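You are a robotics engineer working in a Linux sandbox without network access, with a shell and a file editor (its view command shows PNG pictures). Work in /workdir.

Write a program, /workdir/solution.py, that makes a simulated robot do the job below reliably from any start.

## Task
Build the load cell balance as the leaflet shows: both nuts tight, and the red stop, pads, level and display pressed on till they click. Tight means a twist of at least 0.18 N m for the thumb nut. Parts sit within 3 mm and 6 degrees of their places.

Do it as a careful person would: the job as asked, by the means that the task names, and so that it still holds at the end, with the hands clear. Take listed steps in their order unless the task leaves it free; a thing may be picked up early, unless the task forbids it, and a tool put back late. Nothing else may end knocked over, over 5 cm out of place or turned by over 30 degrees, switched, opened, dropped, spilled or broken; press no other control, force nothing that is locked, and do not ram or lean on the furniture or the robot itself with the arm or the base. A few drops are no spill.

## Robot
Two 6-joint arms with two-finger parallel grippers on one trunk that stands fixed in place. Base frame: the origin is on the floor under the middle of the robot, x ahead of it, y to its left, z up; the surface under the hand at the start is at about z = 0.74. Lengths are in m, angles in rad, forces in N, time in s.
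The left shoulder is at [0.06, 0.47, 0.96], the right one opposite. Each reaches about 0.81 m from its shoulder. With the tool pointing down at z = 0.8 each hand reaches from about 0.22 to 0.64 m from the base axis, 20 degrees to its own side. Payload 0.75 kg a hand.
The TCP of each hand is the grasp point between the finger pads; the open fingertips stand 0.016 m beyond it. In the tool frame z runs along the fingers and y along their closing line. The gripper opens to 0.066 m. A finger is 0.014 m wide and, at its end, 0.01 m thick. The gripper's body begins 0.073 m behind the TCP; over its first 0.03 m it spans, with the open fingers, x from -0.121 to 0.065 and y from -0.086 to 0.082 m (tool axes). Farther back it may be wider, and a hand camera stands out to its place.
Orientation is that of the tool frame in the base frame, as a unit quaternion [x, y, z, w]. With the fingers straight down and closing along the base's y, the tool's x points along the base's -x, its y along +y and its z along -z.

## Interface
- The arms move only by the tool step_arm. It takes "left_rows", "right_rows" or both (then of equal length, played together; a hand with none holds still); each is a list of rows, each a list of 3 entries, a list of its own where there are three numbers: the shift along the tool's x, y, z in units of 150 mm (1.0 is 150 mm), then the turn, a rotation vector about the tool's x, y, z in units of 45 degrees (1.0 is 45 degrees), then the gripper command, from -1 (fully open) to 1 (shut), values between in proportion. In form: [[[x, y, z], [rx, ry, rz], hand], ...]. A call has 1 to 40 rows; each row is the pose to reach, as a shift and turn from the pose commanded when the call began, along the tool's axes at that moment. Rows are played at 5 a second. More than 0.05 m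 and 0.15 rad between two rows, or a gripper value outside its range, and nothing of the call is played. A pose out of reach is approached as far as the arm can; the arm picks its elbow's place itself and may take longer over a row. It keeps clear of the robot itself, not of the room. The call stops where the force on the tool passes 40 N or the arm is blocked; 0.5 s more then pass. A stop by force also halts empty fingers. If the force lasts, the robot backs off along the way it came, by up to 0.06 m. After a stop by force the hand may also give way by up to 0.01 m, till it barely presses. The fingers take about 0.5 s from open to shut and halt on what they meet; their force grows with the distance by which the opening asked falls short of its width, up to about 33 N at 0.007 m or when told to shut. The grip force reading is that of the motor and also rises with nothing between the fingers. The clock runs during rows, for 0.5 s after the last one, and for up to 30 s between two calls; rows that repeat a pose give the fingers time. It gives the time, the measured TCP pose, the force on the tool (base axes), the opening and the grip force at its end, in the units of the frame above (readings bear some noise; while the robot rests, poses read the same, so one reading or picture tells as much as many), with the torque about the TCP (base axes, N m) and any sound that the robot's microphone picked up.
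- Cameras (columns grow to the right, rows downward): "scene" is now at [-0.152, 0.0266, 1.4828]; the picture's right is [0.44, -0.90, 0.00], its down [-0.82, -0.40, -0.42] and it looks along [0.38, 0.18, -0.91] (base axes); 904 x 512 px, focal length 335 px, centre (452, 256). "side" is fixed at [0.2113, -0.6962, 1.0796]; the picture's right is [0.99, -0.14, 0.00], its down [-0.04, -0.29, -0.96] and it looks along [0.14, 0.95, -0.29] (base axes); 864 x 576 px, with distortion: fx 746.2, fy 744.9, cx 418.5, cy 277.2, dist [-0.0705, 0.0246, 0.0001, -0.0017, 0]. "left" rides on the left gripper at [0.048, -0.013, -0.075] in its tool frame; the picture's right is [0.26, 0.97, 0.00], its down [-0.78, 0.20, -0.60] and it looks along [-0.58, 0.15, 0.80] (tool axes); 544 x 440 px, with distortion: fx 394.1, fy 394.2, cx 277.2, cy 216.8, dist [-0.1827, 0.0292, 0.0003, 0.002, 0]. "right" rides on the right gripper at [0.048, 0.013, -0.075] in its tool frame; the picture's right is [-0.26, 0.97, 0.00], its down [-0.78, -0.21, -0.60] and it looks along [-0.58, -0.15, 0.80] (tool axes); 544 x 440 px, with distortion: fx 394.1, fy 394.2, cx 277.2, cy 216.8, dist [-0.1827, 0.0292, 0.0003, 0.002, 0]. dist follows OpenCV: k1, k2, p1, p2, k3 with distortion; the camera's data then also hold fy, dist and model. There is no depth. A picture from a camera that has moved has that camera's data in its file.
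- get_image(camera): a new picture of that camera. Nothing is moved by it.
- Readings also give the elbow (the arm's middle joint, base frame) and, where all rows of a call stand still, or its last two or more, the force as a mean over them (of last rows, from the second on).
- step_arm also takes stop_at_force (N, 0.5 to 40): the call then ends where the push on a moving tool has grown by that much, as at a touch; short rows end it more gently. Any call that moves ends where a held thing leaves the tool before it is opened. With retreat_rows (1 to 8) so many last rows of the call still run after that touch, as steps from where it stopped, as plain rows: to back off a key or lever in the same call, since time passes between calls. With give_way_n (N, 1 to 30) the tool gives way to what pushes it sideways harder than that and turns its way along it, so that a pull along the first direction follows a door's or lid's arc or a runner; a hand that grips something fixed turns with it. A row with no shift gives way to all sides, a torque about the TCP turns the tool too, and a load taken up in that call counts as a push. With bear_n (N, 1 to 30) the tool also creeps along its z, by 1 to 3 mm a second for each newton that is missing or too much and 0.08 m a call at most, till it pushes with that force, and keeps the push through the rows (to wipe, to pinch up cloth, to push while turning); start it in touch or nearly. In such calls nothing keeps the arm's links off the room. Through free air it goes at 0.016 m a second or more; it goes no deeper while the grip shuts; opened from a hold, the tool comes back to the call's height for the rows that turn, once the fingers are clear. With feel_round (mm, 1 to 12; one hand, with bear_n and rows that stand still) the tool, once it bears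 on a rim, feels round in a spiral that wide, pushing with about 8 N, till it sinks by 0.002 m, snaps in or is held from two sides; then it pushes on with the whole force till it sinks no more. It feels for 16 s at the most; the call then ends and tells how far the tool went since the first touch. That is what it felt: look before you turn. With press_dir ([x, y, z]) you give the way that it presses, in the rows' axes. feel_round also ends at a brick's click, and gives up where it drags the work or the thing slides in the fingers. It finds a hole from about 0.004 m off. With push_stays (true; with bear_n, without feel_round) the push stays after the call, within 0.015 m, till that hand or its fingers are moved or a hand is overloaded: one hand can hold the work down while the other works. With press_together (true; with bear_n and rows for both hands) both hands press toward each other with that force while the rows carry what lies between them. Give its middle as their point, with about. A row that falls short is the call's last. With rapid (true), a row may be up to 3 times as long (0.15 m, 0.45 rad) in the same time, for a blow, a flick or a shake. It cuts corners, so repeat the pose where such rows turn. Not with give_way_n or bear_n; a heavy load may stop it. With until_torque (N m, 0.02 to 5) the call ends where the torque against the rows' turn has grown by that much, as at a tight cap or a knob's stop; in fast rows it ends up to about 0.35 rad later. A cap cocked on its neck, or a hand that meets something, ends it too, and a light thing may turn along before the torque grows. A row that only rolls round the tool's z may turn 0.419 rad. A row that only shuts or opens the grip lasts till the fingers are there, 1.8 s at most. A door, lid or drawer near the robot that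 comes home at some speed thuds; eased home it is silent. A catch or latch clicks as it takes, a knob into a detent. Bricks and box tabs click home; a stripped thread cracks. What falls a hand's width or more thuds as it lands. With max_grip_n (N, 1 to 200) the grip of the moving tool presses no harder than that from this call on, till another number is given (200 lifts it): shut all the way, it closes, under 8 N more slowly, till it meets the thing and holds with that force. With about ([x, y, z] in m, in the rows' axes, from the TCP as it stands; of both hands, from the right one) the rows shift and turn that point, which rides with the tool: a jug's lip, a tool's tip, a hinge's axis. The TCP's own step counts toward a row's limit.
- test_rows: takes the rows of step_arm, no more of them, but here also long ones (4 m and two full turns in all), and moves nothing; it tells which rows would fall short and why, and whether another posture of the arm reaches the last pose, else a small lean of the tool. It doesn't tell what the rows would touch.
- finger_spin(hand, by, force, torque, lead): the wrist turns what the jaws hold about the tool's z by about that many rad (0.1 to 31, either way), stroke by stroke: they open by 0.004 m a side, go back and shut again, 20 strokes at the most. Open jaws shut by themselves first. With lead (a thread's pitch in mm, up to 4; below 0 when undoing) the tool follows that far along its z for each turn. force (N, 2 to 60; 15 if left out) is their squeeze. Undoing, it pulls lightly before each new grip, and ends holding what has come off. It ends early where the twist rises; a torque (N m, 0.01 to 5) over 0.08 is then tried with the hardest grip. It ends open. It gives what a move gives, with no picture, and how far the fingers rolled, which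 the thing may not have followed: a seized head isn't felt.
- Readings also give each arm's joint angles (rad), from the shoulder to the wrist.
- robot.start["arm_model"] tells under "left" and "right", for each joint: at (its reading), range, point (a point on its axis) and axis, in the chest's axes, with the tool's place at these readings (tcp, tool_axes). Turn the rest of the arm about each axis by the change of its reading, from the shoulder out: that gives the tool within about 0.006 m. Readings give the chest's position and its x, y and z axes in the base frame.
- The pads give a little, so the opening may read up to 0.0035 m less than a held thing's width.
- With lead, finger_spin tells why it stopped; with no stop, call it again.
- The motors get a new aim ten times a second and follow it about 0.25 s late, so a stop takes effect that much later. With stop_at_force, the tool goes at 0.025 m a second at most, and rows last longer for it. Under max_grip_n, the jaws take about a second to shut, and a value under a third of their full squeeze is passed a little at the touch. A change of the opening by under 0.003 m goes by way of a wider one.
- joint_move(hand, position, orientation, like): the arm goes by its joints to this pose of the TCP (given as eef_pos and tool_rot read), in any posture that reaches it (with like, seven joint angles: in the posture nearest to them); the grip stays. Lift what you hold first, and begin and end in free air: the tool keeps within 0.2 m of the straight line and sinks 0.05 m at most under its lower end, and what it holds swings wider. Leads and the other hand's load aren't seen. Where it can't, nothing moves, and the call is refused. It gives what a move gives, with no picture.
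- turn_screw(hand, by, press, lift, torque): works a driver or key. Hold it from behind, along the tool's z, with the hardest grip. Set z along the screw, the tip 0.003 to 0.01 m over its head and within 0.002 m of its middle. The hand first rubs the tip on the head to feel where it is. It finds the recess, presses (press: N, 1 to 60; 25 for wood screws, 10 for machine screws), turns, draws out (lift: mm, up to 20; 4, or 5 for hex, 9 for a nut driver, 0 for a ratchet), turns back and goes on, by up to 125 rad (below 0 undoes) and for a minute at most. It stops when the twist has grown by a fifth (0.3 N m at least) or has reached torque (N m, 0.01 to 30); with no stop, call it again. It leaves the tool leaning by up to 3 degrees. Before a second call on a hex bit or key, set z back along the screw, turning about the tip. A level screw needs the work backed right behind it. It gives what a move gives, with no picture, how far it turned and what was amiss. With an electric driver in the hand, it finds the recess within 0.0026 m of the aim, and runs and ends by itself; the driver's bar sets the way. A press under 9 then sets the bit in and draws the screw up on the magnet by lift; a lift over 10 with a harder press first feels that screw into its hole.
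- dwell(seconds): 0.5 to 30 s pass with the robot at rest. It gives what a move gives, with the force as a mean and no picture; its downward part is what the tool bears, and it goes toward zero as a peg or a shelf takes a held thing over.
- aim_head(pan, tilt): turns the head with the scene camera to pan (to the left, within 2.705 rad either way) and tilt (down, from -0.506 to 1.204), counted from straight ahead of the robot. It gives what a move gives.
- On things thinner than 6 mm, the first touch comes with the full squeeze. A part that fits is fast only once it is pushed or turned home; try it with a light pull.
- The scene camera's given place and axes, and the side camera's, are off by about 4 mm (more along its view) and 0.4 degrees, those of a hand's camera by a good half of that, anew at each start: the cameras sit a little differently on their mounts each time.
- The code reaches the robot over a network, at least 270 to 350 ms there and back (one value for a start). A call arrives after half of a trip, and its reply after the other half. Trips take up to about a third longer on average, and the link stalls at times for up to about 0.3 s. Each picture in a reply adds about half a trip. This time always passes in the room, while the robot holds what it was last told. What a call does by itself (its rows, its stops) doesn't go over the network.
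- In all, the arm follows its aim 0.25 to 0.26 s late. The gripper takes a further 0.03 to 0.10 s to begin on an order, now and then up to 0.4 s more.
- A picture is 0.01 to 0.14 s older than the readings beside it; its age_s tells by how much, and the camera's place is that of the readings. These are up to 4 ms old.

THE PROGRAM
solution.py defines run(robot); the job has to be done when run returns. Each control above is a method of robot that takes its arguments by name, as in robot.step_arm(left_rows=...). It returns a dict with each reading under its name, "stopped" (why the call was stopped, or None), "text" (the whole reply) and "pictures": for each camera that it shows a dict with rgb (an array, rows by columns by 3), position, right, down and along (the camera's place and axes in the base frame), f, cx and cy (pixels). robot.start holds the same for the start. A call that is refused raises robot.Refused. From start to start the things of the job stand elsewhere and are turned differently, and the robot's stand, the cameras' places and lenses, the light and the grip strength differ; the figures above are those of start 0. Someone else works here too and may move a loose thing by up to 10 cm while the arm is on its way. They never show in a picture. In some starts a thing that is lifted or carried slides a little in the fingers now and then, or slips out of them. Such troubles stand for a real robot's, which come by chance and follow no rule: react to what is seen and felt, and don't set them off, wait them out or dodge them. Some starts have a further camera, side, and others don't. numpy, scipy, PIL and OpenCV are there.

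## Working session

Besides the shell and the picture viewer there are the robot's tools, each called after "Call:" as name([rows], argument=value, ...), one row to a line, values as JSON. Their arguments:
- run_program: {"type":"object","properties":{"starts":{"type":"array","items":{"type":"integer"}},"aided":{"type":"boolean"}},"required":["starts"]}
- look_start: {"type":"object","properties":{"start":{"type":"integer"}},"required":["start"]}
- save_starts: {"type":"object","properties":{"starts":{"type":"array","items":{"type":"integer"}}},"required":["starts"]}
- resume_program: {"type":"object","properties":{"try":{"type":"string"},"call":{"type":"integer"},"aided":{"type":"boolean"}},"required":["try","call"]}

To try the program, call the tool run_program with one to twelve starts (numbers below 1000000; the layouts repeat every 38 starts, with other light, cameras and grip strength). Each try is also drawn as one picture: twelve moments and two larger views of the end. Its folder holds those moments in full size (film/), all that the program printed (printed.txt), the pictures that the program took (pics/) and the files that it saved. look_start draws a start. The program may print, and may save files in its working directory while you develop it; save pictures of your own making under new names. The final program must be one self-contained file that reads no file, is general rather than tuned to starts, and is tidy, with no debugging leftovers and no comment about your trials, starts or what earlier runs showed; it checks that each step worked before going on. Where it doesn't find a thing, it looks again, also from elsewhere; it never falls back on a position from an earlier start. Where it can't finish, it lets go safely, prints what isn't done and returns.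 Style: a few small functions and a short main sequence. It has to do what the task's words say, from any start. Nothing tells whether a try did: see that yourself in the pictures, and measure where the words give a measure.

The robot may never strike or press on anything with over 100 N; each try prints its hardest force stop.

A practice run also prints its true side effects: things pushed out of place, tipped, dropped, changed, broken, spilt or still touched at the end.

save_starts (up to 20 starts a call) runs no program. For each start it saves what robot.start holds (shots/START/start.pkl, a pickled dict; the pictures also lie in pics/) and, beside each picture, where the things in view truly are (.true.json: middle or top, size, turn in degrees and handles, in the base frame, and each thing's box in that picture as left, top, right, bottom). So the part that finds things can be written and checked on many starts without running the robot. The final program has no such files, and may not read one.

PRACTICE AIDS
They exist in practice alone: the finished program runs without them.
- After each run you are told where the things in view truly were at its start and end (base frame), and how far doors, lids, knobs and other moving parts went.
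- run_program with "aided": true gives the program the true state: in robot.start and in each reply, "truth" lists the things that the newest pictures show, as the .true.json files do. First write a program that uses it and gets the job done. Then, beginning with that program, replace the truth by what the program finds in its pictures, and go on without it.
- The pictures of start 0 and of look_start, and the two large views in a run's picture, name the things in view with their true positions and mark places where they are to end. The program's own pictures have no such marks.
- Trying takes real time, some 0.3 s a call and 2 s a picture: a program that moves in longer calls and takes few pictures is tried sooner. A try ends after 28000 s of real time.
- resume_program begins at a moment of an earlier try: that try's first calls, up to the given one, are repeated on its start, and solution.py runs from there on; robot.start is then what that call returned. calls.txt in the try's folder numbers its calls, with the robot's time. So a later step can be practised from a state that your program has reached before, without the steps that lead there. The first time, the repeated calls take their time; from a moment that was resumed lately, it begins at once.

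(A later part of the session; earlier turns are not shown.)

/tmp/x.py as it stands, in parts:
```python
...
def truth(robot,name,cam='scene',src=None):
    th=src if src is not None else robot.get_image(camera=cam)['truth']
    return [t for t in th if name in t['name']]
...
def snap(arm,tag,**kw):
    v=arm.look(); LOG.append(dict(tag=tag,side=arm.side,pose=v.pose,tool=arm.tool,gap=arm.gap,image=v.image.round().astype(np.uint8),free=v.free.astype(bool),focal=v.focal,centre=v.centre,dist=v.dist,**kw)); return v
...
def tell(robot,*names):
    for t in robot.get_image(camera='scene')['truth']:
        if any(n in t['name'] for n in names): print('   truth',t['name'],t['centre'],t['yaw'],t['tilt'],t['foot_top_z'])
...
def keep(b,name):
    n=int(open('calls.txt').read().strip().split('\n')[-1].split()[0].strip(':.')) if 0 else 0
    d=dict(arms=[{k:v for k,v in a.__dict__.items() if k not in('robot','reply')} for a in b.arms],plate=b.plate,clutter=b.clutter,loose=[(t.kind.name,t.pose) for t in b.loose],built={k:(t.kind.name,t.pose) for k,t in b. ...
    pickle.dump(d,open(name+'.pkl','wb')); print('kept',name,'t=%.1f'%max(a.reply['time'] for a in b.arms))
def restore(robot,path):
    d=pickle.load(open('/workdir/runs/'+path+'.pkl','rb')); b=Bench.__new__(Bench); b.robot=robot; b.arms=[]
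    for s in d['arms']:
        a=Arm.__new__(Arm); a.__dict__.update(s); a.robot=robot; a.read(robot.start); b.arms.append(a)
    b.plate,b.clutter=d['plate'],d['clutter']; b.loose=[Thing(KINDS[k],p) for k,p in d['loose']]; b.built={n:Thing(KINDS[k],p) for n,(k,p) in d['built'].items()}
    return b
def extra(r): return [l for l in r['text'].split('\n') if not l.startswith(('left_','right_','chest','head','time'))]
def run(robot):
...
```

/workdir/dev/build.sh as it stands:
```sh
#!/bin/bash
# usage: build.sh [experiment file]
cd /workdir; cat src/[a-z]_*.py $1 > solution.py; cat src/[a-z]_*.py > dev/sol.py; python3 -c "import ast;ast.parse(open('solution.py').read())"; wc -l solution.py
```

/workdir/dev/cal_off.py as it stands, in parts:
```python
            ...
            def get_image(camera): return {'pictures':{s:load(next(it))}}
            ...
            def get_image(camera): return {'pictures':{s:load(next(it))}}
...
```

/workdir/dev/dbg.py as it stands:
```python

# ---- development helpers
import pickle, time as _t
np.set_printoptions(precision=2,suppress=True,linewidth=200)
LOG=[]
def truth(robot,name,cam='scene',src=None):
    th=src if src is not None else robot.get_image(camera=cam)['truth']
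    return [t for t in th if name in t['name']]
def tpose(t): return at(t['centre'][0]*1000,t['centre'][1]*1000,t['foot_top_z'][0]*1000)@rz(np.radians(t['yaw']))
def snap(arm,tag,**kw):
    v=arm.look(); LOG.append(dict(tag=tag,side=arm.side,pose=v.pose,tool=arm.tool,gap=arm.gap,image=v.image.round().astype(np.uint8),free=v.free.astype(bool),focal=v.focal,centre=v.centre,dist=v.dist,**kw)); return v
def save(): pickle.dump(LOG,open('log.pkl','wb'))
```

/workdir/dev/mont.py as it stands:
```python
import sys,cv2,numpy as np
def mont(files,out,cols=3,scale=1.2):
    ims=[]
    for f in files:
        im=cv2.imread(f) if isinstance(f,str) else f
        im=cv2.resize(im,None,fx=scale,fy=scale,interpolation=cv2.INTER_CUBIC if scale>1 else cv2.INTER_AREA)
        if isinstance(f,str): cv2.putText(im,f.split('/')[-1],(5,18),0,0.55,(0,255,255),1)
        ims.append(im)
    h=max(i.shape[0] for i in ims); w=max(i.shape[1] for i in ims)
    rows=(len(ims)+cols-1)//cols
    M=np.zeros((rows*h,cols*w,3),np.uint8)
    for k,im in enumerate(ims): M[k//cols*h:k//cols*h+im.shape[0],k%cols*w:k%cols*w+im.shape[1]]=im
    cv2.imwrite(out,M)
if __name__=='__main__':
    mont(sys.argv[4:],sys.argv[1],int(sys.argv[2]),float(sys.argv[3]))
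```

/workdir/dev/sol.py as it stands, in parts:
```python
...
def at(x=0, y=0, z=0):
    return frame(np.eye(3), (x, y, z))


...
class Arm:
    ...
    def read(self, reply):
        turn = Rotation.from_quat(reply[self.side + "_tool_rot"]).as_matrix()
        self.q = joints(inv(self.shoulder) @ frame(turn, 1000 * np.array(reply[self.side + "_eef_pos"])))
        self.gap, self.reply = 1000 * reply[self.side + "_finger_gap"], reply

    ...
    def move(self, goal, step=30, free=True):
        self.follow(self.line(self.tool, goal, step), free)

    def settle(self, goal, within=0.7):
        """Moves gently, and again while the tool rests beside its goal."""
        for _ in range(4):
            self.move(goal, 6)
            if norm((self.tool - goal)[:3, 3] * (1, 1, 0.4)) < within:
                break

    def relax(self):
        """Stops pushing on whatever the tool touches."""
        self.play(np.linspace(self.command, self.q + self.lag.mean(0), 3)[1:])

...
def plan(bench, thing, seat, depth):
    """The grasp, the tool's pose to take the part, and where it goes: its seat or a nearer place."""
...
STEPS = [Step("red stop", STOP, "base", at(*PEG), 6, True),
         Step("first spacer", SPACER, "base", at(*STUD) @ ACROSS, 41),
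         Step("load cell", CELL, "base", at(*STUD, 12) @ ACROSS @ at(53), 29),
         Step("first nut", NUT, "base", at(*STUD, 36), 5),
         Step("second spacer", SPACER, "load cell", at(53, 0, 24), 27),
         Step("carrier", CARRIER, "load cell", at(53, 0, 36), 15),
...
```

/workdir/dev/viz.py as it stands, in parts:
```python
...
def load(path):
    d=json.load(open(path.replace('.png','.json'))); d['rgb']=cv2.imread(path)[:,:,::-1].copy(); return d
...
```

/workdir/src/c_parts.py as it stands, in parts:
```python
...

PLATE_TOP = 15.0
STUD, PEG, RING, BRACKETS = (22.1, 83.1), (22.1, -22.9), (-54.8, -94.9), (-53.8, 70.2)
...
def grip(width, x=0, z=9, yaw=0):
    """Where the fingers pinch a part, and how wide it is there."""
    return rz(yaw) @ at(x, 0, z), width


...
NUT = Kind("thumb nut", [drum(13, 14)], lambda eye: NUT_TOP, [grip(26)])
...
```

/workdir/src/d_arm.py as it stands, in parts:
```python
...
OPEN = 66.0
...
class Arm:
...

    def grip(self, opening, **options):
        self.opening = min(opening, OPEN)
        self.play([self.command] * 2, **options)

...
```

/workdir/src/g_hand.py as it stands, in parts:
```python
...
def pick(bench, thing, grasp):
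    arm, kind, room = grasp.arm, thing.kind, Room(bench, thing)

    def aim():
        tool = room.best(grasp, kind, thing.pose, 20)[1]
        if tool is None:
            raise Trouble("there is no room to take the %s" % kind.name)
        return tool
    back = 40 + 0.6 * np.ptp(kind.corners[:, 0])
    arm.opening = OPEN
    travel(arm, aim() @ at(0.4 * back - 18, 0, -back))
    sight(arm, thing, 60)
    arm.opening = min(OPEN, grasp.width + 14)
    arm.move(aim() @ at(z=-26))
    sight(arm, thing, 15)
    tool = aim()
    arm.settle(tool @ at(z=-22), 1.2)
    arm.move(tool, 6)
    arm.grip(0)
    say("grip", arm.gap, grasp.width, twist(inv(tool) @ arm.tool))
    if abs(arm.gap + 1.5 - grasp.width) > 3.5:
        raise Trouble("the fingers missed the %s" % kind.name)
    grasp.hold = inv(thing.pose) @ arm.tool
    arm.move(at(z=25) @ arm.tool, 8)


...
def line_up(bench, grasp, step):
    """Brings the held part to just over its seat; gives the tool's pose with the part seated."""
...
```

```bash
cd /workdir/runs/012_start0; cut -c1-260 printed.txt | head -24; python3 ../../dev/mont.py /tmp/m.png 4 0.46 n0*.jpg; cat calls.txt | tail -40 | tr '\n' ';'
```

```text
dict_keys(['stopped', 'text', 'time', 'left_eef_pos', 'left_tool_rot', 'left_contact_force', 'left_mean force', 'left_torque', 'left_finger_gap', 'left_finger_force', 'left_joint angles', 'left_elbow', 'right_eef_pos', 'right_tool_rot', 'right_contact_force', 
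red stop left 0.0 True
  [0] sight share 0.95 hits 36 [-0.3  0.8 -1.3] [ 0. -0. -0.]
  [1] sight share 0.95 hits 36 [ 0.6  0.  -0.5] [-0. -0. -0.]
  grip 15.2 16 [-1.72  0.03 -0.33  0.   -0.    0.  ]
  [2] held share 1.00 hits 19 [ 0.1  0.5 -0.3] [ 6. -0. -1.]
  [3] plate False share 1.00 hits 17 [-0.3 -0.  -0.2] [ 1.  0. -1.]
  lined [ 0.6  -0.15  1.72  0.    0.01  0.  ]
  [4] held share 1.00 hits 19 [ 0.1  0.1 -0.1] [ 1. -0. -0.]
  [5] plate False share 1.00 hits 17 [-0.4  0.  -0.4] [ 0.  0. -0.]
  lined [ 0.95  0.25  2.73 -0.    0.    0.  ]
4 [ 0.28 -0.96  3.93] [-8.1, 8.2, 3.0] ["left joints allow a turn about the tool's z of: [2.967, -2.967]"]
2 [0.25 0.11 1.88] [1.5, -2.4, 2.3] ["left joints allow a turn about the tool's z of: [2.967, -2.967]"]
0 [0.36 0.14 0.22] [-6.6, 8.5, 2.3] ["left joints allow a turn about the tool's z of: [2.967, -2.967]"]
-2 [ 0.61 -0.43 -1.72] [-3.4, 4.1, 2.1] ["left joints allow a turn about the tool's z of: [2.967, -2.967]"]
-4 [ 0.52 -0.41 -1.85] [-5.3, 4.5, 4.6] ["left joints allow a turn about the tool's z of: [2.967, -2.967]"]
-6 [ 0.81 -0.12 -2.92] [2.5, -2.6, 11.4] ["left joints allow a turn about the tool's z of: [2.967, -2.967]", 'heard: snap']
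-9 [ 0.82 -0.31 -2.92] [-4.9, 7.3, 12.2] ["left joints allow a turn about the tool's z of: [2.967, -2.967]"]
-12 [ 0.92 -0.41 -2.82] [-11.2, 13.8, 16.6] ["left joints allow a turn about the tool's z of: [2.967, -2.967]"]
   truth blue spacer [0.371, 0.468, 0.746] -43.0 0 [0.74, 0.752]
   truth blue spacer [0.506, 0.344, 0.746] -120.0 0 [0.74, 0.752]
   truth overload stop [0.387, 0.107, 0.76] -59.0 0 [0.754, 0.766]
relaxed [ 0.83 -0.29 -3.05]
   truth blue spacer [0.371, 0.468, 0.746] -43.0 0 [0.74, 0.752]
52 135.4 s step_arm;53 137.2 s step_arm;54 139.1 s step_arm;55 141.2 s step_arm;56 143.6 s step_arm;57 143.9 s get_image;58 145.4 s step_arm;59 146.9 s step_arm;60 149.5 s step_arm;61 149.9 s get_image;62 156.0 s step_arm;63 156.3 s get_image;64 159.0 s step_arm;65 159.3 s get_image;66 161.5 s step_arm;67 163.7 s step_arm;68 165.2 s step_arm;69 167.7 s step_arm;70 173.4 s step_arm;71 173.7 s get_image;72 176.0 s step_arm;73 178.1 s step_arm;74 178.4 s get_image;75 180.8 s step_arm;76 182.8 s step_arm;77 184.7 s step_arm;78 186.6 s step_arm;79 188.6 s step_arm;80 190.5 s step_arm;81 192.9 s step_arm;82 195.0 s step_arm;83 196.9 s step_arm;84 199.1 s step_arm;85 201.0 s step_arm;86 202.8 s step_arm;87 203.2 s get_image;88 204.6 s step_arm;89 206.2 s step_arm;90 208.6 s step_arm;91 209.0 s get_image;
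```

View /tmp/m.png

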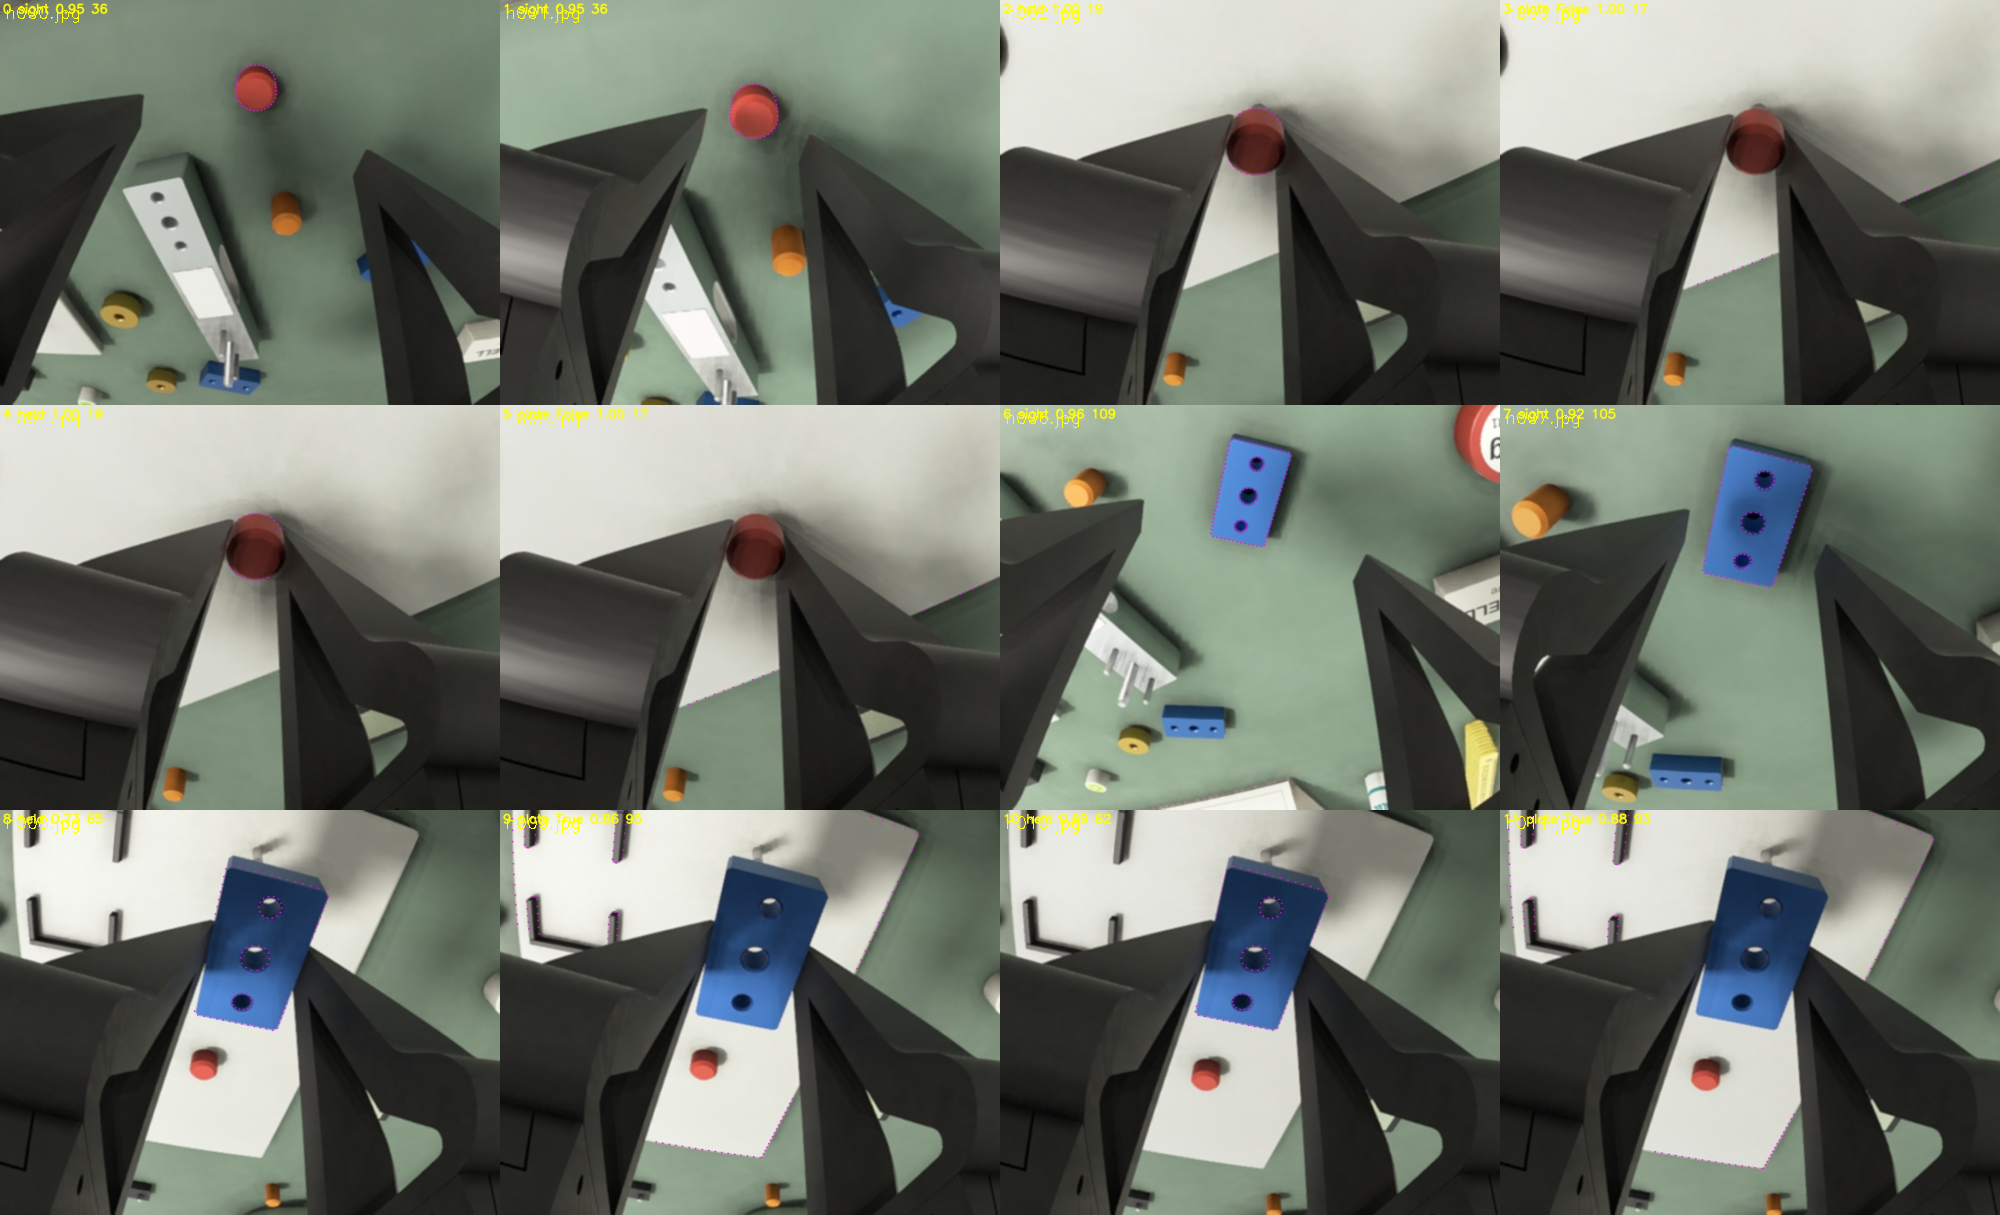

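```bash
cd /workdir; sed -i 's/^PLATE_TOP = 15.0/PLATE_TOP = 14.5/' src/c_parts.py
python3 - <<'E'
p='src/g_hand.py'; s=open(p).read()
s=s.replace("""    arm.settle(tool @ at(z=-22), 1.2)
    arm.move(tool, 6)
""","""    arm.settle(tool @ at(z=-22), 2)
    arm.settle(tool, 0.6 if kind is NUT else 1.5)
""")
open(p,'w').write(s)
p='dev/aid.py'; s=open(p).read()
s=s.replace("if not l.startswith(('left_','right_','chest','head','time'))]","if not l.startswith(('left_','right_','chest','head','time','left joints','right joints'))]")
open(p,'w').write(s)
E
cat > dev/x4.py <<'E'
def run(robot):
    b=restore(robot,'012_start0/first spacer')
    for st in STEPS[2:4]:
        seat=b.plate@st.place; th=[t for t in b.loose if t.kind is st.kind][0]
        g,to,c=plan(b,th,seat,st.depth); arm=g.arm; print(st.name,arm.side,g.lean,to is seat)
        pick(b,th,g); b.loose.remove(th)
        tool=line_up(b,g,st)
        for z in ([5,3,1,-1] if st.kind is NUT else [24,10,3,-3]):
            arm.move(at(z=z)@tool,3,False); r=arm.reply
            print(z,(arm.tool-tool)[:3,3],r[arm.side+'_contact_force'],extra(r))
        tell(robot,'cell','nut')
        if st.kind is NUT:
            keep(b,'nut on'); pickle.dump((tool,g.hold),open('nut.pkl','wb'))
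            for k in range(3):
                r=robot.finger_spin(hand=arm.side,by=12,force=15,torque=0.25,lead=1.0); arm.read(r); print(r['time'],(arm.tool-tool)[:3,3],arm.q[5],r['stopped'],extra(r)); tell(robot,'nut')
            print(r.keys()); snap(arm,'x'); return
        arm.relax(); print('relaxed',(arm.tool-tool)[:3,3]); arm.grip(g.width+10); arm.move(at(z=40)@arm.tool,10)
        th.pose=seat; b.built[st.name]=th; tell(robot,'cell'); keep(b,st.name)
E
cat dev/dbg.py dev/aid.py dev/x4.py > /tmp/x.py; dev/build.sh /tmp/x.py; tail -2 runs/012_start0/calls.txt
```

```text
849 solution.py
90 208.6 s step_arm
91 209.0 s get_image
```

Call:
resume_program(try="012_start0", call=91, aided=true)

```text
start 0: the program ran to its end; ended at 399 s after 53 calls; force stops 0; side effects: none; picture: runs/013_start0/film.png
truly, at the start (base frame, m): blue spacer middle [0.371, 0.468, 0.746], turned -43.0 degrees; bar load cell middle [0.371, 0.355, 0.765], turned 5.0 degrees; blue spacer middle [0.506, 0.344, 0.746], turned -120.0 degrees; pan carrier middle [0.309, -0.108, 0.748], turned 179.0 degrees; round pan middle [0.525, -0.159, 0.753], turned -180.0 degrees; overload stop middle [0.266, 0.397, 0.746], turned -37.0 degrees; thumb nut middle [0.4, 0.29, 0.747], turned -66.0 degrees; thumb nut middle [0.503, 0.285, 0.747], turned 69.0 degrees; bubble level middle [0.547, 0.193, 0.748], turned -132.0 degrees; display module middle [0.497, 0.113, 0.751], turned 96.0 degrees; pan pad middle [0.253, 0.162, 0.749], turned -105.0 degrees; pan pad middle [0.33, 0.404, 0.749], turned 79.0 degrees; pan pad middle [0.481, -0.068, 0.749], turned -135.0 degrees; pan pad middle [0.52, -0.034, 0.749], turned 103.0 degrees; balance base middle [0.365,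 0.13, 0.768], turned -90.0 degrees; yellow tipped slug middle [0.35, -0.31, 0.76], turned 0.0 degrees
truly, at the end (base frame, m): blue spacer middle [0.387, 0.213, 0.76], turned -91.0 degrees; bar load cell middle [0.385, 0.16, 0.791], turned -92.0 degrees; blue spacer middle [0.506, 0.344, 0.746], turned -120.0 degrees; pan carrier middle [0.309, -0.108, 0.748], turned 179.0 degrees; round pan middle [0.525, -0.159, 0.753], turned -180.0 degrees; thumb nut middle [0.387, 0.213, 0.801], turned 172.0 degrees; thumb nut middle [0.503, 0.285, 0.747], turned 69.0 degrees; bubble level middle [0.547, 0.193, 0.748], turned -132.0 degrees; display module middle [0.497, 0.113, 0.751], turned 96.0 degrees; pan pad middle [0.253, 0.162, 0.749], turned -105.0 degrees; pan pad middle [0.33, 0.404, 0.749], turned 79.0 degrees; pan pad middle [0.481, -0.068, 0.749], turned -135.0 degrees; pan pad middle [0.52, -0.034, 0.749], turned 103.0 degrees; balance base middle [0.365, 0.13, 0.768], turned -90.0 degrees; check weight body middle [0.385, -0.46, 0.788], turned -90.0 degrees; yellow tipped slug middle [0.35, -0.31, 0.76], turned 0.0 degrees
ed [-0.12  0.01 -2.44]
   truth bar load cell [0.386, 0.16, 0.791] -90.0 0 [0.765, 0.817]
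kept load cell t=260.6
first nut left 0.0 True
  [6] sight share 0.97 hits 62 [-0.6  0.3  0.9] [ 0. -0.  0.]
  [7] sight share 0.78 hits 50 [-0.   0.  -0.2] [-0.  0. -0.]
  grip 24.4 26 [-1.17  0.18 -0.5  -0.   -0.    0.01]
  [8] held share 0.60 hits 27 [ 0.6  0.6 -0.2] [ 5.  3. -0.]
  [9] plate False share 1.00 hits 19 [0.  0.2 0.1] [ 0. -0.  1.]
  lined [-0.06  0.21  0.34 -0.   -0.   -0.  ]
  [10] held share 0.63 hits 29 [ 0.3  0.  -0.4] [-0.  3. -0.]
  [11] plate False share 0.96 hits 24 [-0.3  0.3 -0.2] [ 0. -0.  2.]
  lined [ 0.18 -0.19 -1.06  0.    0.    0.  ]
5 [ 0.3  -0.04  5.21] [1.0, -1.1, 3.8] []
3 [0.5  0.76 3.41] [1.7, 1.0, 7.0] []
1 [0.6  0.56 3.41] [-11.1, 11.0, 9.1] []
-1 [0.59 0.62 3.44] [-3.1, 5.4, 12.6] []
   truth bar load cell [0.386, 0.16, 0.791] -90.0 0 [0.765, 0.817]
   truth thumb nut [0.387, 0.213, 0.801] -30.0 0 [0.794, 0.808]
   truth thumb nut [0.503, 0.285, 0.747] 69.0 0 [0.74, 0.754]
kept nut on t=301.3
364.9 [ -0.05  -0.54 -17.66] 1.4941953483849602 the twist at the wrist rose to the torque asked for ['fingers rolled: 3.124', 'strokes: 4', 'stopped: the twist at the wrist rose to the torque asked for']
   truth thumb nut [0.387, 0.213, 0.801] 172.0 0 [0.794, 0.808]
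   truth thumb nut [0.503, 0.285, 0.747] 69.0 0 [0.74, 0.754]
384.1 [  0.39  -0.23 -17.3 ] 1.4437570535832336 the twist at the wrist rose to the torque asked for ['fingers rolled: 0.0', 'strokes: 2', 'stopped: the twist at the wrist rose to the torque asked for']
   truth thumb nut [0.387, 0.213, 0.801] 172.0 0 [0.794, 0.808]
   truth thumb nut [0.503, 0.285, 0.747] 69.0 0 [0.74, 0.754]
398.1 [  0.25  -1.01 -16.77] 1.4072106308440873 the twist at the wrist rose to the torque asked for ['fingers rolled: 0.0', 'strokes: 2', 'stopped: the twist at the wrist rose to the torque asked for']
   truth thumb nut [0.387, 0.213, 0.801] 172.0 0 [0.794, 0.808]
   truth thumb nut [0.503, 0.285, 0.747] 69.0 0 [0.74, 0.754]
dict_keys(['stopped', 'text', 'time', 'left_eef_pos', 'left_tool_rot', 'left_contact_force', 'left_mean force', 'left_torque', 'left_finger_gap', 'left_finger_force', 'left_joint angles', 'left_elbow', 'right_eef_pos', 'right_tool_rot', 'right_contact_force', 'right_mean force', 'right_torque', 'right_finger_gap', 'right_finger_force', 'right_joint angles', 'right_elbow', 'chest position', 'chest axes', 'head pan, tilt', 'fingers rolled', 'strokes', 'truth', 'pictures'])
```

```bash
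cd /workdir/runs/013_start0; cut -c1-260 printed.txt | head -18; python3 ../../dev/mont.py /tmp/m.png 4 0.46 n000.jpg n001.jpg n002.jpg n004.jpg n006.jpg n007.jpg n010.jpg; ls pics | tail -4; cat calls.txt | tail -14 | tr '\n' ';'; python3 ../../dev/mont.py /tmp/m2.png 2 1 $(ls pics/*left.png | tail -1) $(ls film/*.png | tail -1)
```

```text
load cell left 0.0 True
  [0] sight share 0.94 hits 143 [-0.4  1.   0. ] [0. 1. 6.]
  [1] sight share 0.98 hits 119 [ 0.4  0.2 -1.3] [0. 2. 0.]
  grip 27.8 28 [-0.4   0.15  0.73 -0.    0.   -0.  ]
  [2] held share 0.67 hits 67 [ 0.5  0.5 -0.5] [1. 5. 2.]
  [3] plate True share 0.90 hits 53 [-0.1 -0.1 -0.1] [ 2. -2. -1.]
  lined [ 0.2  -0.    0.75  0.    0.    0.  ]
  [4] held share 0.67 hits 67 [ 0.  0. -0.] [ 1. -0. -0.]
  [5] plate True share 0.83 hits 49 [-0.1 -0.2 -0.2] [ 0.  0. -1.]
  lined [-0.21 -0.5   0.86 -0.    0.    0.  ]
24 [-0.32  0.58 24.09] [-0.4, -0.7, 2.1] []
10 [ 0.11  0.88 10.13] [1.0, -3.1, 1.9] []
3 [0.02 0.34 2.76] [0.7, 0.6, 2.0] []
-3 [-0.02  0.21 -2.11] [4.6, -3.5, 6.8] []
   truth bar load cell [0.386, 0.16, 0.791] -90.0 0 [0.766, 0.817]
   truth thumb nut [0.4, 0.29, 0.747] -66.0 0 [0.74, 0.754]
   truth thumb nut [0.503, 0.285, 0.747] 69.0 0 [0.74, 0.754]
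relaxed [-0.12  0.01 -2.44]
180_scene.json
180_scene.png
181_left.json
181_left.png
131 291.0 s get_image;132 293.4 s step_arm;133 295.3 s step_arm;134 297.1 s step_arm;135 299.2 s step_arm;136 301.3 s step_arm;137 301.6 s get_image;138 364.9 s finger_spin;139 365.3 s get_image;140 384.1 s finger_spin;141 384.4 s get_image;142 398.1 s finger_spin;143 398.4 s get_image;144 398.9 s get_image;
```

View /tmp/m.png

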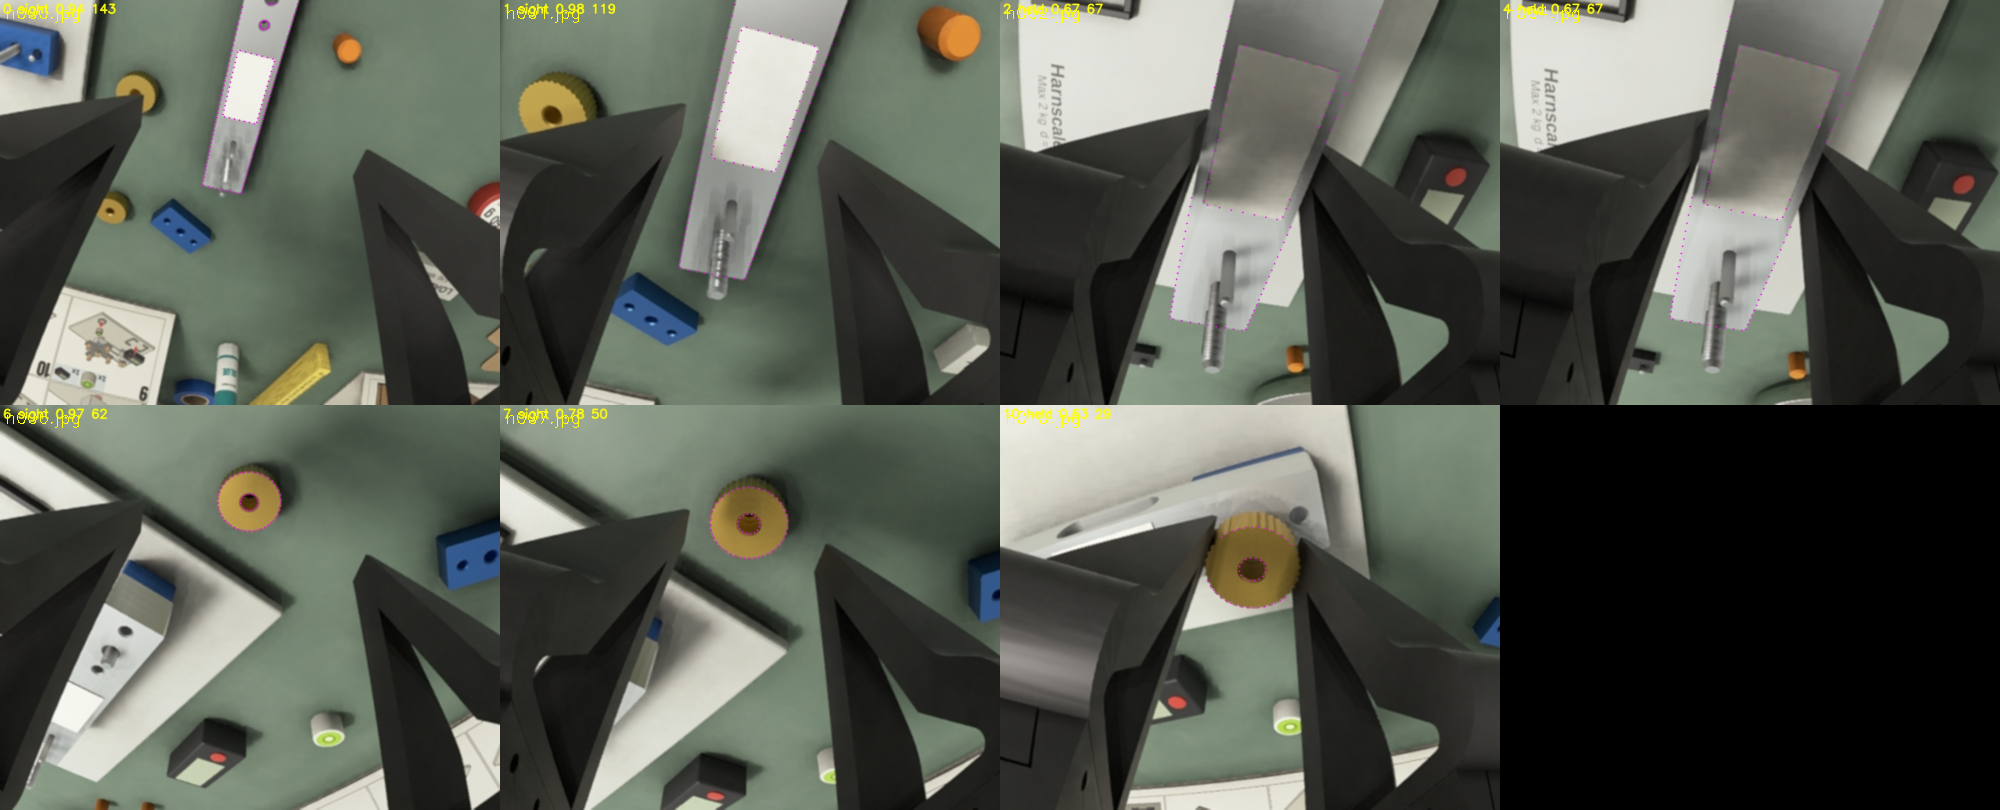

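View /workdir/runs/013_start0/film.png

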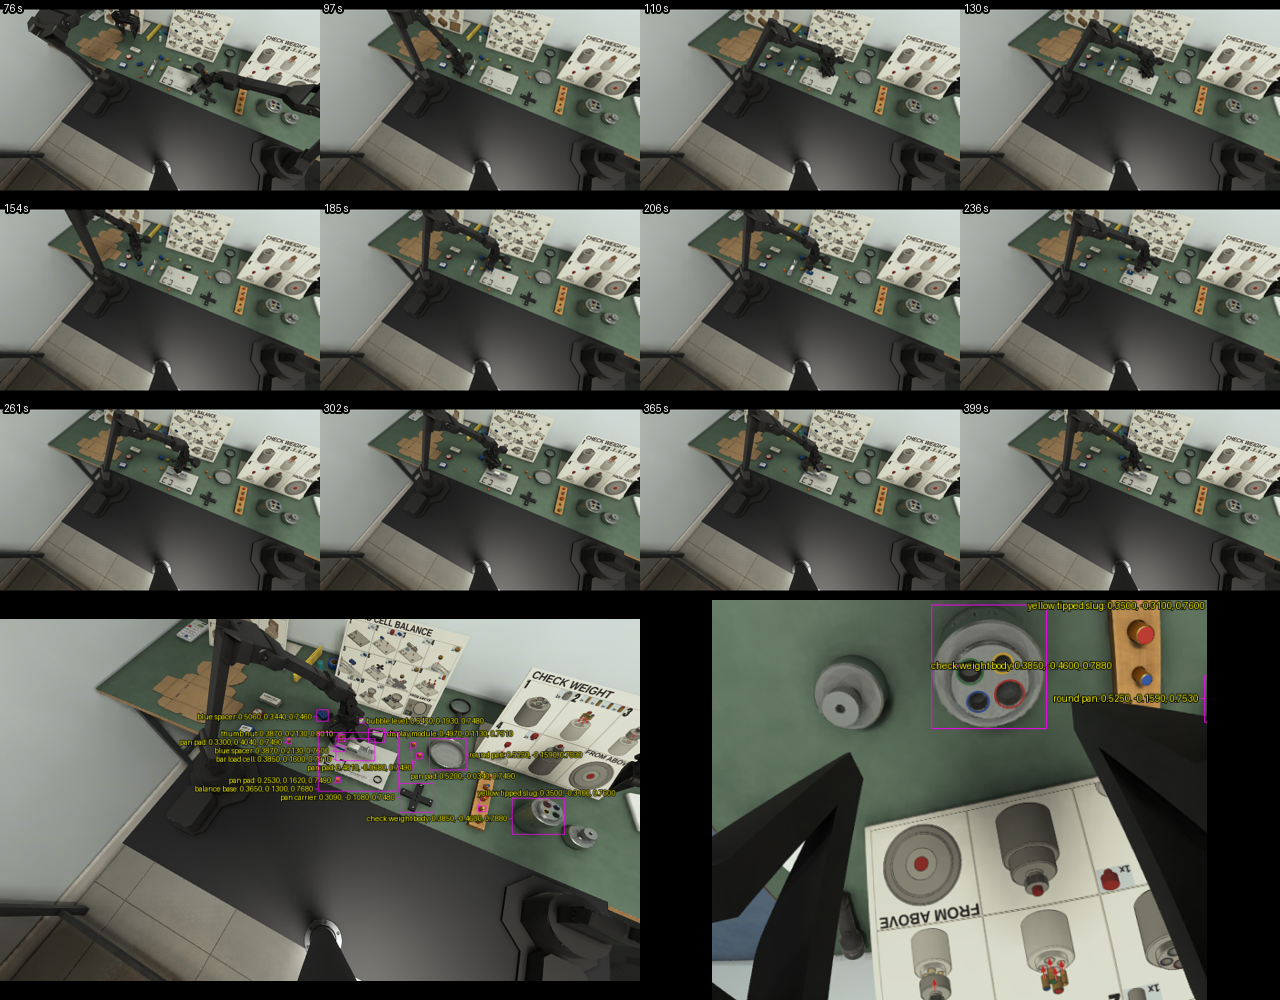

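```bash
cd /workdir; python3 - <<'E'
p='src/d_arm.py'; s=open(p).read()
s=s.replace('''    def grip(self, opening''','''    def roll(self, angle, step, **options):
        """Rolls the wrist to an angle; tells whether it got there without a stop."""
        turn = angle - self.command[5]
        turns = np.linspace(0, turn, int(abs(turn) / step) + 2)[1:]
        rows = [[[0, 0, 0], [0, 0, turn / (np.pi / 4)], 1 - 2 * self.opening / OPEN] for turn in turns]
        self.read(self.robot.step_arm(**{self.side + "_rows": rows}, **options))
        self.command = np.r_[self.command[:5], angle]
        return not self.reply["stopped"]

    def grip(self, opening''')
open(p,'w').write(s)
E
cat > dev/x4.py <<'E'
def run(robot):
    b=restore(robot,'013_start0/nut on'); tool,hold=pickle.load(open('/workdir/runs/013_start0/nut.pkl','rb')); arm=b.arms[0]
    def pr(tag):
        r=arm.reply; n=truth(robot,'nut')[0]
        print(tag,'%.0f'%r['time'],(arm.tool-tool)[:3,3],'q %.3f c %.3f'%(arm.q[5],arm.command[5]),r['left_contact_force'],r['left_torque'],arm.gap,r['stopped'],extra(r),n['foot_top_z'],n['yaw'])
    arm.move(at(z=2)@tool,3,False); pr('eased')
    for k in range(8):
        ok=arm.roll(2.6,0.3,until_torque=0.15); pr('rolled')
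        if not ok: break
        arm.grip(36); pr('opened'); arm.roll(-2.6,0.41); arm.grip(0); pr('shut')
    keep(b,'snug')
    arm.read(robot.dwell(seconds=0.5)); pr('dwell')
    for k in range(12):
        arm.read(robot.step_arm(left_rows=[[[0,0,0],[0,0,0.02/(np.pi/4)],1]]*2)); pr('more')
        if abs(arm.reply['left_torque'][2])>0.5: break
E
cat dev/dbg.py dev/aid.py dev/x4.py > /tmp/x.py; dev/build.sh /tmp/x.py
```

```text
855 solution.py
```

Call:
resume_program(try="013_start0", call=137, aided=true)

```text
start 0: the program ran to its end; ended at 429 s after 79 calls; force stops 0; side effects: kit nut0 is still touched; picture: runs/014_start0/film.png
truly, at the start (base frame, m): blue spacer middle [0.371, 0.468, 0.746], turned -43.0 degrees; bar load cell middle [0.371, 0.355, 0.765], turned 5.0 degrees; blue spacer middle [0.506, 0.344, 0.746], turned -120.0 degrees; pan carrier middle [0.309, -0.108, 0.748], turned 179.0 degrees; round pan middle [0.525, -0.159, 0.753], turned -180.0 degrees; overload stop middle [0.266, 0.397, 0.746], turned -37.0 degrees; thumb nut middle [0.4, 0.29, 0.747], turned -66.0 degrees; thumb nut middle [0.503, 0.285, 0.747], turned 69.0 degrees; bubble level middle [0.547, 0.193, 0.748], turned -132.0 degrees; display module middle [0.497, 0.113, 0.751], turned 96.0 degrees; pan pad middle [0.253, 0.162, 0.749], turned -105.0 degrees; pan pad middle [0.33, 0.404, 0.749], turned 79.0 degrees; pan pad middle [0.481, -0.068, 0.749], turned -135.0 degrees; pan pad middle [0.52, -0.034, 0.749], turned 103.0 degrees; balance base middle [0.365, 0.13, 0.768], turned -90.0 degrees; yellow tipped slug middle [0.35, -0.31, 0.76], turned 0.0 degrees
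truly, at the end (base frame, m): blue spacer middle [0.385, 0.213, 0.76], turned -89.0 degrees; bar load cell middle [0.385, 0.16, 0.791], turned -90.0 degrees; blue spacer middle [0.506, 0.344, 0.746], turned -120.0 degrees; pan carrier middle [0.309, -0.108, 0.748], turned 179.0 degrees; round pan middle [0.525, -0.159, 0.753], turned -180.0 degrees; overload stop middle [0.386, 0.107, 0.76], turned -57.0 degrees; thumb nut middle [0.385, 0.213, 0.795], turned -49.0 degrees; thumb nut middle [0.503, 0.285, 0.747], turned 69.0 degrees; bubble level middle [0.547, 0.193, 0.748], turned -132.0 degrees; display module middle [0.497, 0.113, 0.751], turned 96.0 degrees; pan pad middle [0.253, 0.162, 0.749], turned -105.0 degrees; pan pad middle [0.33, 0.404, 0.749], turned 79.0 degrees; pan pad middle [0.481, -0.068, 0.749], turned -135.0 degrees; pan pad middle [0.52, -0.034, 0.749], turned 103.0 degrees; balance base middle [0.364, 0.13, 0.768], turned -90.0 degrees; check weight body middle [0.385, -0.46, 0.788], turned -90.0 degrees
, -0.01, -0.07] 24.6 None [] [0.789, 0.803] 134.0
rolled 392 [-0.31  0.95 -1.94] q 2.590 c 2.600 [0.4, 0.7, -0.5] [0.13, -0.1, -0.03] 24.6 None [] [0.789, 0.803] -163.0
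opened 394 [-1.42  0.34 -2.07] q 2.598 c 2.600 [-0.8, 2.0, -0.5] [-0.13, -0.2, 0.04] 35.9 None [] [0.789, 0.803] -163.0
shut 399 [-1.12 -0.43 -1.66] q -2.595 c -2.600 [-0.7, 1.8, 0.1] [-0.05, -0.11, 0.02] 24.400000000000002 None [] [0.789, 0.803] -163.0
rolled 405 [-1.28  1.08 -2.02] q 1.763 c 2.600 [-1.5, 1.2, 0.3] [-0.3, -0.26, -0.21] 24.400000000000002 stopped in row 16 (left hand): the torque grew by the amount asked; the commanded pose is now the measured one ['stopped in row 16 (left hand): the torque grew by the amount asked; the commanded pose is now the measured one'] [0.788, 0.802] -45.0
kept snug t=405.2
dwell 407 [-1.28  1.06 -2.  ] q 1.749 c 2.600 [-1.3, 0.8, 0.3] [-0.17, -0.13, -0.11] 24.400000000000002 None [] [0.788, 0.802] -45.0
more 409 [-1.29  1.05 -2.02] q 1.748 c 2.600 [-1.0, -1.3, 0.5] [0.08, -0.09, 0.14] 24.400000000000002 None [] [0.788, 0.802] -45.0
more 411 [-1.3   1.01 -2.  ] q 1.758 c 2.600 [-4.5, 1.4, 0.1] [-0.08, -0.12, 0.22] 24.400000000000002 None [] [0.788, 0.802] -45.0
more 412 [-1.29  1.03 -2.02] q 1.780 c 2.600 [-4.2, 1.5, 0.0] [-0.21, -0.24, 0.27] 24.400000000000002 None [] [0.788, 0.802] -46.0
more 414 [-1.19  1.02 -2.02] q 1.795 c 2.600 [-4.5, 2.1, -0.1] [-0.18, -0.26, 0.19] 24.400000000000002 None [] [0.788, 0.802] -46.0
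more 416 [-1.18  1.16 -2.03] q 1.821 c 2.600 [-4.3, 3.3, -0.5] [-0.21, -0.25, 0.2] 24.400000000000002 None [] [0.788, 0.802] -47.0
more 418 [-1.19  1.12 -1.9 ] q 1.835 c 2.600 [-4.1, 1.7, -0.3] [-0.21, -0.3, 0.24] 24.400000000000002 None [] [0.788, 0.802] -47.0
more 420 [-1.09  1.14 -1.92] q 1.860 c 2.600 [-4.7, 3.1, -0.4] [-0.13, -0.14, 0.22] 24.400000000000002 None [] [0.788, 0.802] -47.0
more 421 [-1.08  1.16 -1.95] q 1.882 c 2.600 [-4.6, 2.0, -0.5] [-0.2, -0.25, 0.24] 24.400000000000002 None [] [0.788, 0.802] -48.0
more 423 [-0.98  1.15 -1.95] q 1.898 c 2.600 [-5.2, 3.1, -0.2] [-0.17, -0.23, 0.22] 24.400000000000002 None [] [0.788, 0.802] -48.0
more 425 [-0.88  1.24 -1.95] q 1.918 c 2.600 [-1.1, 0.4, -0.2] [-0.11, -0.13, 0.27] 24.400000000000002 None [] [0.788, 0.802] -48.0
more 427 [-0.78  1.25 -1.93] q 1.934 c 2.600 [-0.5, -1.4, 0.4] [-0.12, -0.12, 0.23] 24.400000000000002 None [] [0.788, 0.802] -49.0
more 428 [-0.78  1.55 -2.22] q 1.960 c 2.600 [5.5, -5.1, 4.4] [0.17, 0.21, 0.22] 24.400000000000002 None [] [0.788, 0.802] -49.0
```

```bash
cd /workdir/runs/014_start0; cut -c1-160 printed.txt | head -22
```

```text
eased 303 [0.2  1.07 3.71] q -0.121 c -0.126 [-6.3, 6.6, 0.6] [-0.15, -0.33, -0.06] 24.400000000000002 None [] [0.794, 0.808] -29.0
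rolled 307 [-0.39  0.78  3.22] q 2.584 c 2.600 [-2.5, 4.6, 4.2] [-0.07, 0.15, 0.08] 24.400000000000002 None [] [0.793, 0.808] 176.0
opened 309 [-0.52 -0.58  3.09] q 2.591 c 2.600 [-0.2, 1.6, 3.0] [0.16, 0.23, 0.04] 35.4 None [] [0.794, 0.808] 176.0
shut 314 [-0.01 -0.38  2.86] q -2.601 c -2.600 [-5.7, 5.3, 2.3] [-0.23, -0.1, 0.03] 24.6 None [] [0.793, 0.808] 176.0
rolled 321 [0.91 0.79 1.92] q 2.592 c 2.600 [-1.5, 3.6, 1.1] [0.08, -0.01, 0.02] 24.6 None [] [0.793, 0.807] -121.0
opened 323 [-0.12 -1.07  1.86] q 2.598 c 2.600 [1.7, 0.7, 1.7] [0.19, 0.2, 0.0] 36.0 None [] [0.793, 0.807] -121.0
shut 328 [-0.11 -0.86  1.62] q -2.597 c -2.600 [2.1, -1.8, 2.6] [0.18, 0.24, 0.0] 24.5 None [] [0.793, 0.807] -121.0
rolled 336 [1.2  0.97 0.75] q 2.588 c 2.600 [-1.2, 2.8, -1.1] [0.26, 0.14, 0.03] 24.5 None [] [0.792, 0.806] -58.0
opened 338 [ 0.6  -0.51  0.84] q 2.601 c 2.600 [-0.6, 1.0, 1.2] [-0.01, -0.09, 0.01] 35.8 None [] [0.792, 0.806] -58.0
shut 343 [-0.12 -0.66  0.62] q -2.599 c -2.600 [2.1, 0.7, 2.6] [0.11, 0.32, -0.01] 24.6 None [] [0.792, 0.806] -58.0
rolled 350 [1.   0.86 0.01] q 2.587 c 2.600 [-5.5, 5.9, 1.4] [-0.19, -0.37, -0.02] 24.6 None [] [0.791, 0.805] 4.0
opened 352 [ 0.11  0.01 -0.22] q 2.602 c 2.600 [-4.8, 3.0, 0.3] [-0.13, -0.22, -0.03] 35.4 None [] [0.791, 0.805] 4.0
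shut 358 [-0.52 -0.06 -0.6 ] q -2.596 c -2.600 [2.2, 0.6, 0.9] [-0.07, -0.01, -0.01] 24.7 None [] [0.791, 0.805] 5.0
rolled 364 [ 0.2   0.99 -1.31] q 2.587 c 2.600 [3.4, -0.9, -0.8] [0.19, 0.21, 0.06] 24.7 None [] [0.79, 0.804] 69.0
opened 366 [-1.03 -0.57 -1.4 ] q 2.598 c 2.600 [0.0, 0.6, -0.9] [-0.12, -0.1, 0.07] 35.9 None [] [0.79, 0.804] 69.0
shut 372 [-0.92  0.02 -0.95] q -2.597 c -2.600 [-5.3, 3.9, 0.7] [-0.12, -0.26, -0.03] 24.6 None [] [0.79, 0.804] 70.0
rolled 378 [-0.31  1.06 -1.65] q 2.586 c 2.600 [3.2, 0.2, -0.5] [0.23, 0.17, 0.03] 24.6 None [] [0.789, 0.803] 133.0
opened 380 [-1.23 -0.26 -1.43] q 2.596 c 2.600 [-0.8, 1.6, 0.1] [-0.11, -0.12, 0.05] 35.5 None [] [0.789, 0.803] 133.0
shut 386 [-1.13 -0.47 -1.23] q -2.596 c -2.600 [-0.7, 0.8, -0.8] [-0.03, -0.01, -0.07] 24.6 None [] [0.789, 0.803] 134.0
rolled 392 [-0.31  0.95 -1.94] q 2.590 c 2.600 [0.4, 0.7, -0.5] [0.13, -0.1, -0.03] 24.6 None [] [0.789, 0.803] -163.0
opened 394 [-1.42  0.34 -2.07] q 2.598 c 2.600 [-0.8, 2.0, -0.5] [-0.13, -0.2, 0.04] 35.9 None [] [0.789, 0.803] -163.0
shut 399 [-1.12 -0.43 -1.66] q -2.595 c -2.600 [-0.7, 1.8, 0.1] [-0.05, -0.11, 0.02] 24.400000000000002 None [] [0.789, 0.803] -163.0
```

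```bash
cd /workdir; grep -n "" runs/014_start0/calls.txt | sed -n '183,196p' | tr '\n' ';'
cat > dev/x4.py <<'E'
def run(robot):
    b=restore(robot,'014_start0/snug'); tool,hold=pickle.load(open('/workdir/runs/013_start0/nut.pkl','rb')); arm=b.arms[0]
    def pr(tag):
        r=arm.reply; T=robot.get_image(camera='scene')['truth']; n=truth(robot,'nut',src=T)[0]; c=truth(robot,'cell',src=T)[0]
        print(tag,(arm.tool-tool)[:3,3],'q %.3f c %.3f'%(arm.q[5],arm.command[5]),r['left_torque'][2],r['left_finger_force'],arm.gap,[e[:40] for e in extra(r)],n['foot_top_z'][0],n['yaw'],c['centre'],c['yaw'])
    arm.command=arm.q.copy(); pr('start')
    arm.grip(36); arm.roll(-2,0.41); arm.grip(0); pr('shut')
    for t in .15,.2,.25,.3,.35,.4,.5,.6:
        ok=arm.roll(arm.q[5]+0.4,0.03,until_torque=t); pr('t=%g'%t)
        if not ok: arm.command=arm.q.copy()
        arm.roll(arm.q[5],0.03)
    for t in .1,.15,.2,.25,.3,.4:
        ok=arm.roll(arm.q[5]-0.3,0.02,until_torque=t); pr('undo t=%g'%t)
        if ok: break
        arm.command=arm.q.copy()
E
cat dev/dbg.py dev/aid.py dev/x4.py > /tmp/x.py; dev/build.sh /tmp/x.py
```

```text
183:183 392.1 s get_image;184:184 393.7 s step_arm;185:185 394.1 s get_image;186:186 397.8 s step_arm;187:187 399.3 s step_arm;188:188 399.6 s get_image;189:189 405.2 s step_arm;190:190 405.6 s get_image;191:191 407.1 s dwell;192:192 407.4 s get_image;193:193 408.9 s step_arm;194:194 409.2 s get_image;195:195 410.7 s step_arm;196:196 411.0 s get_image;855 solution.py
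```

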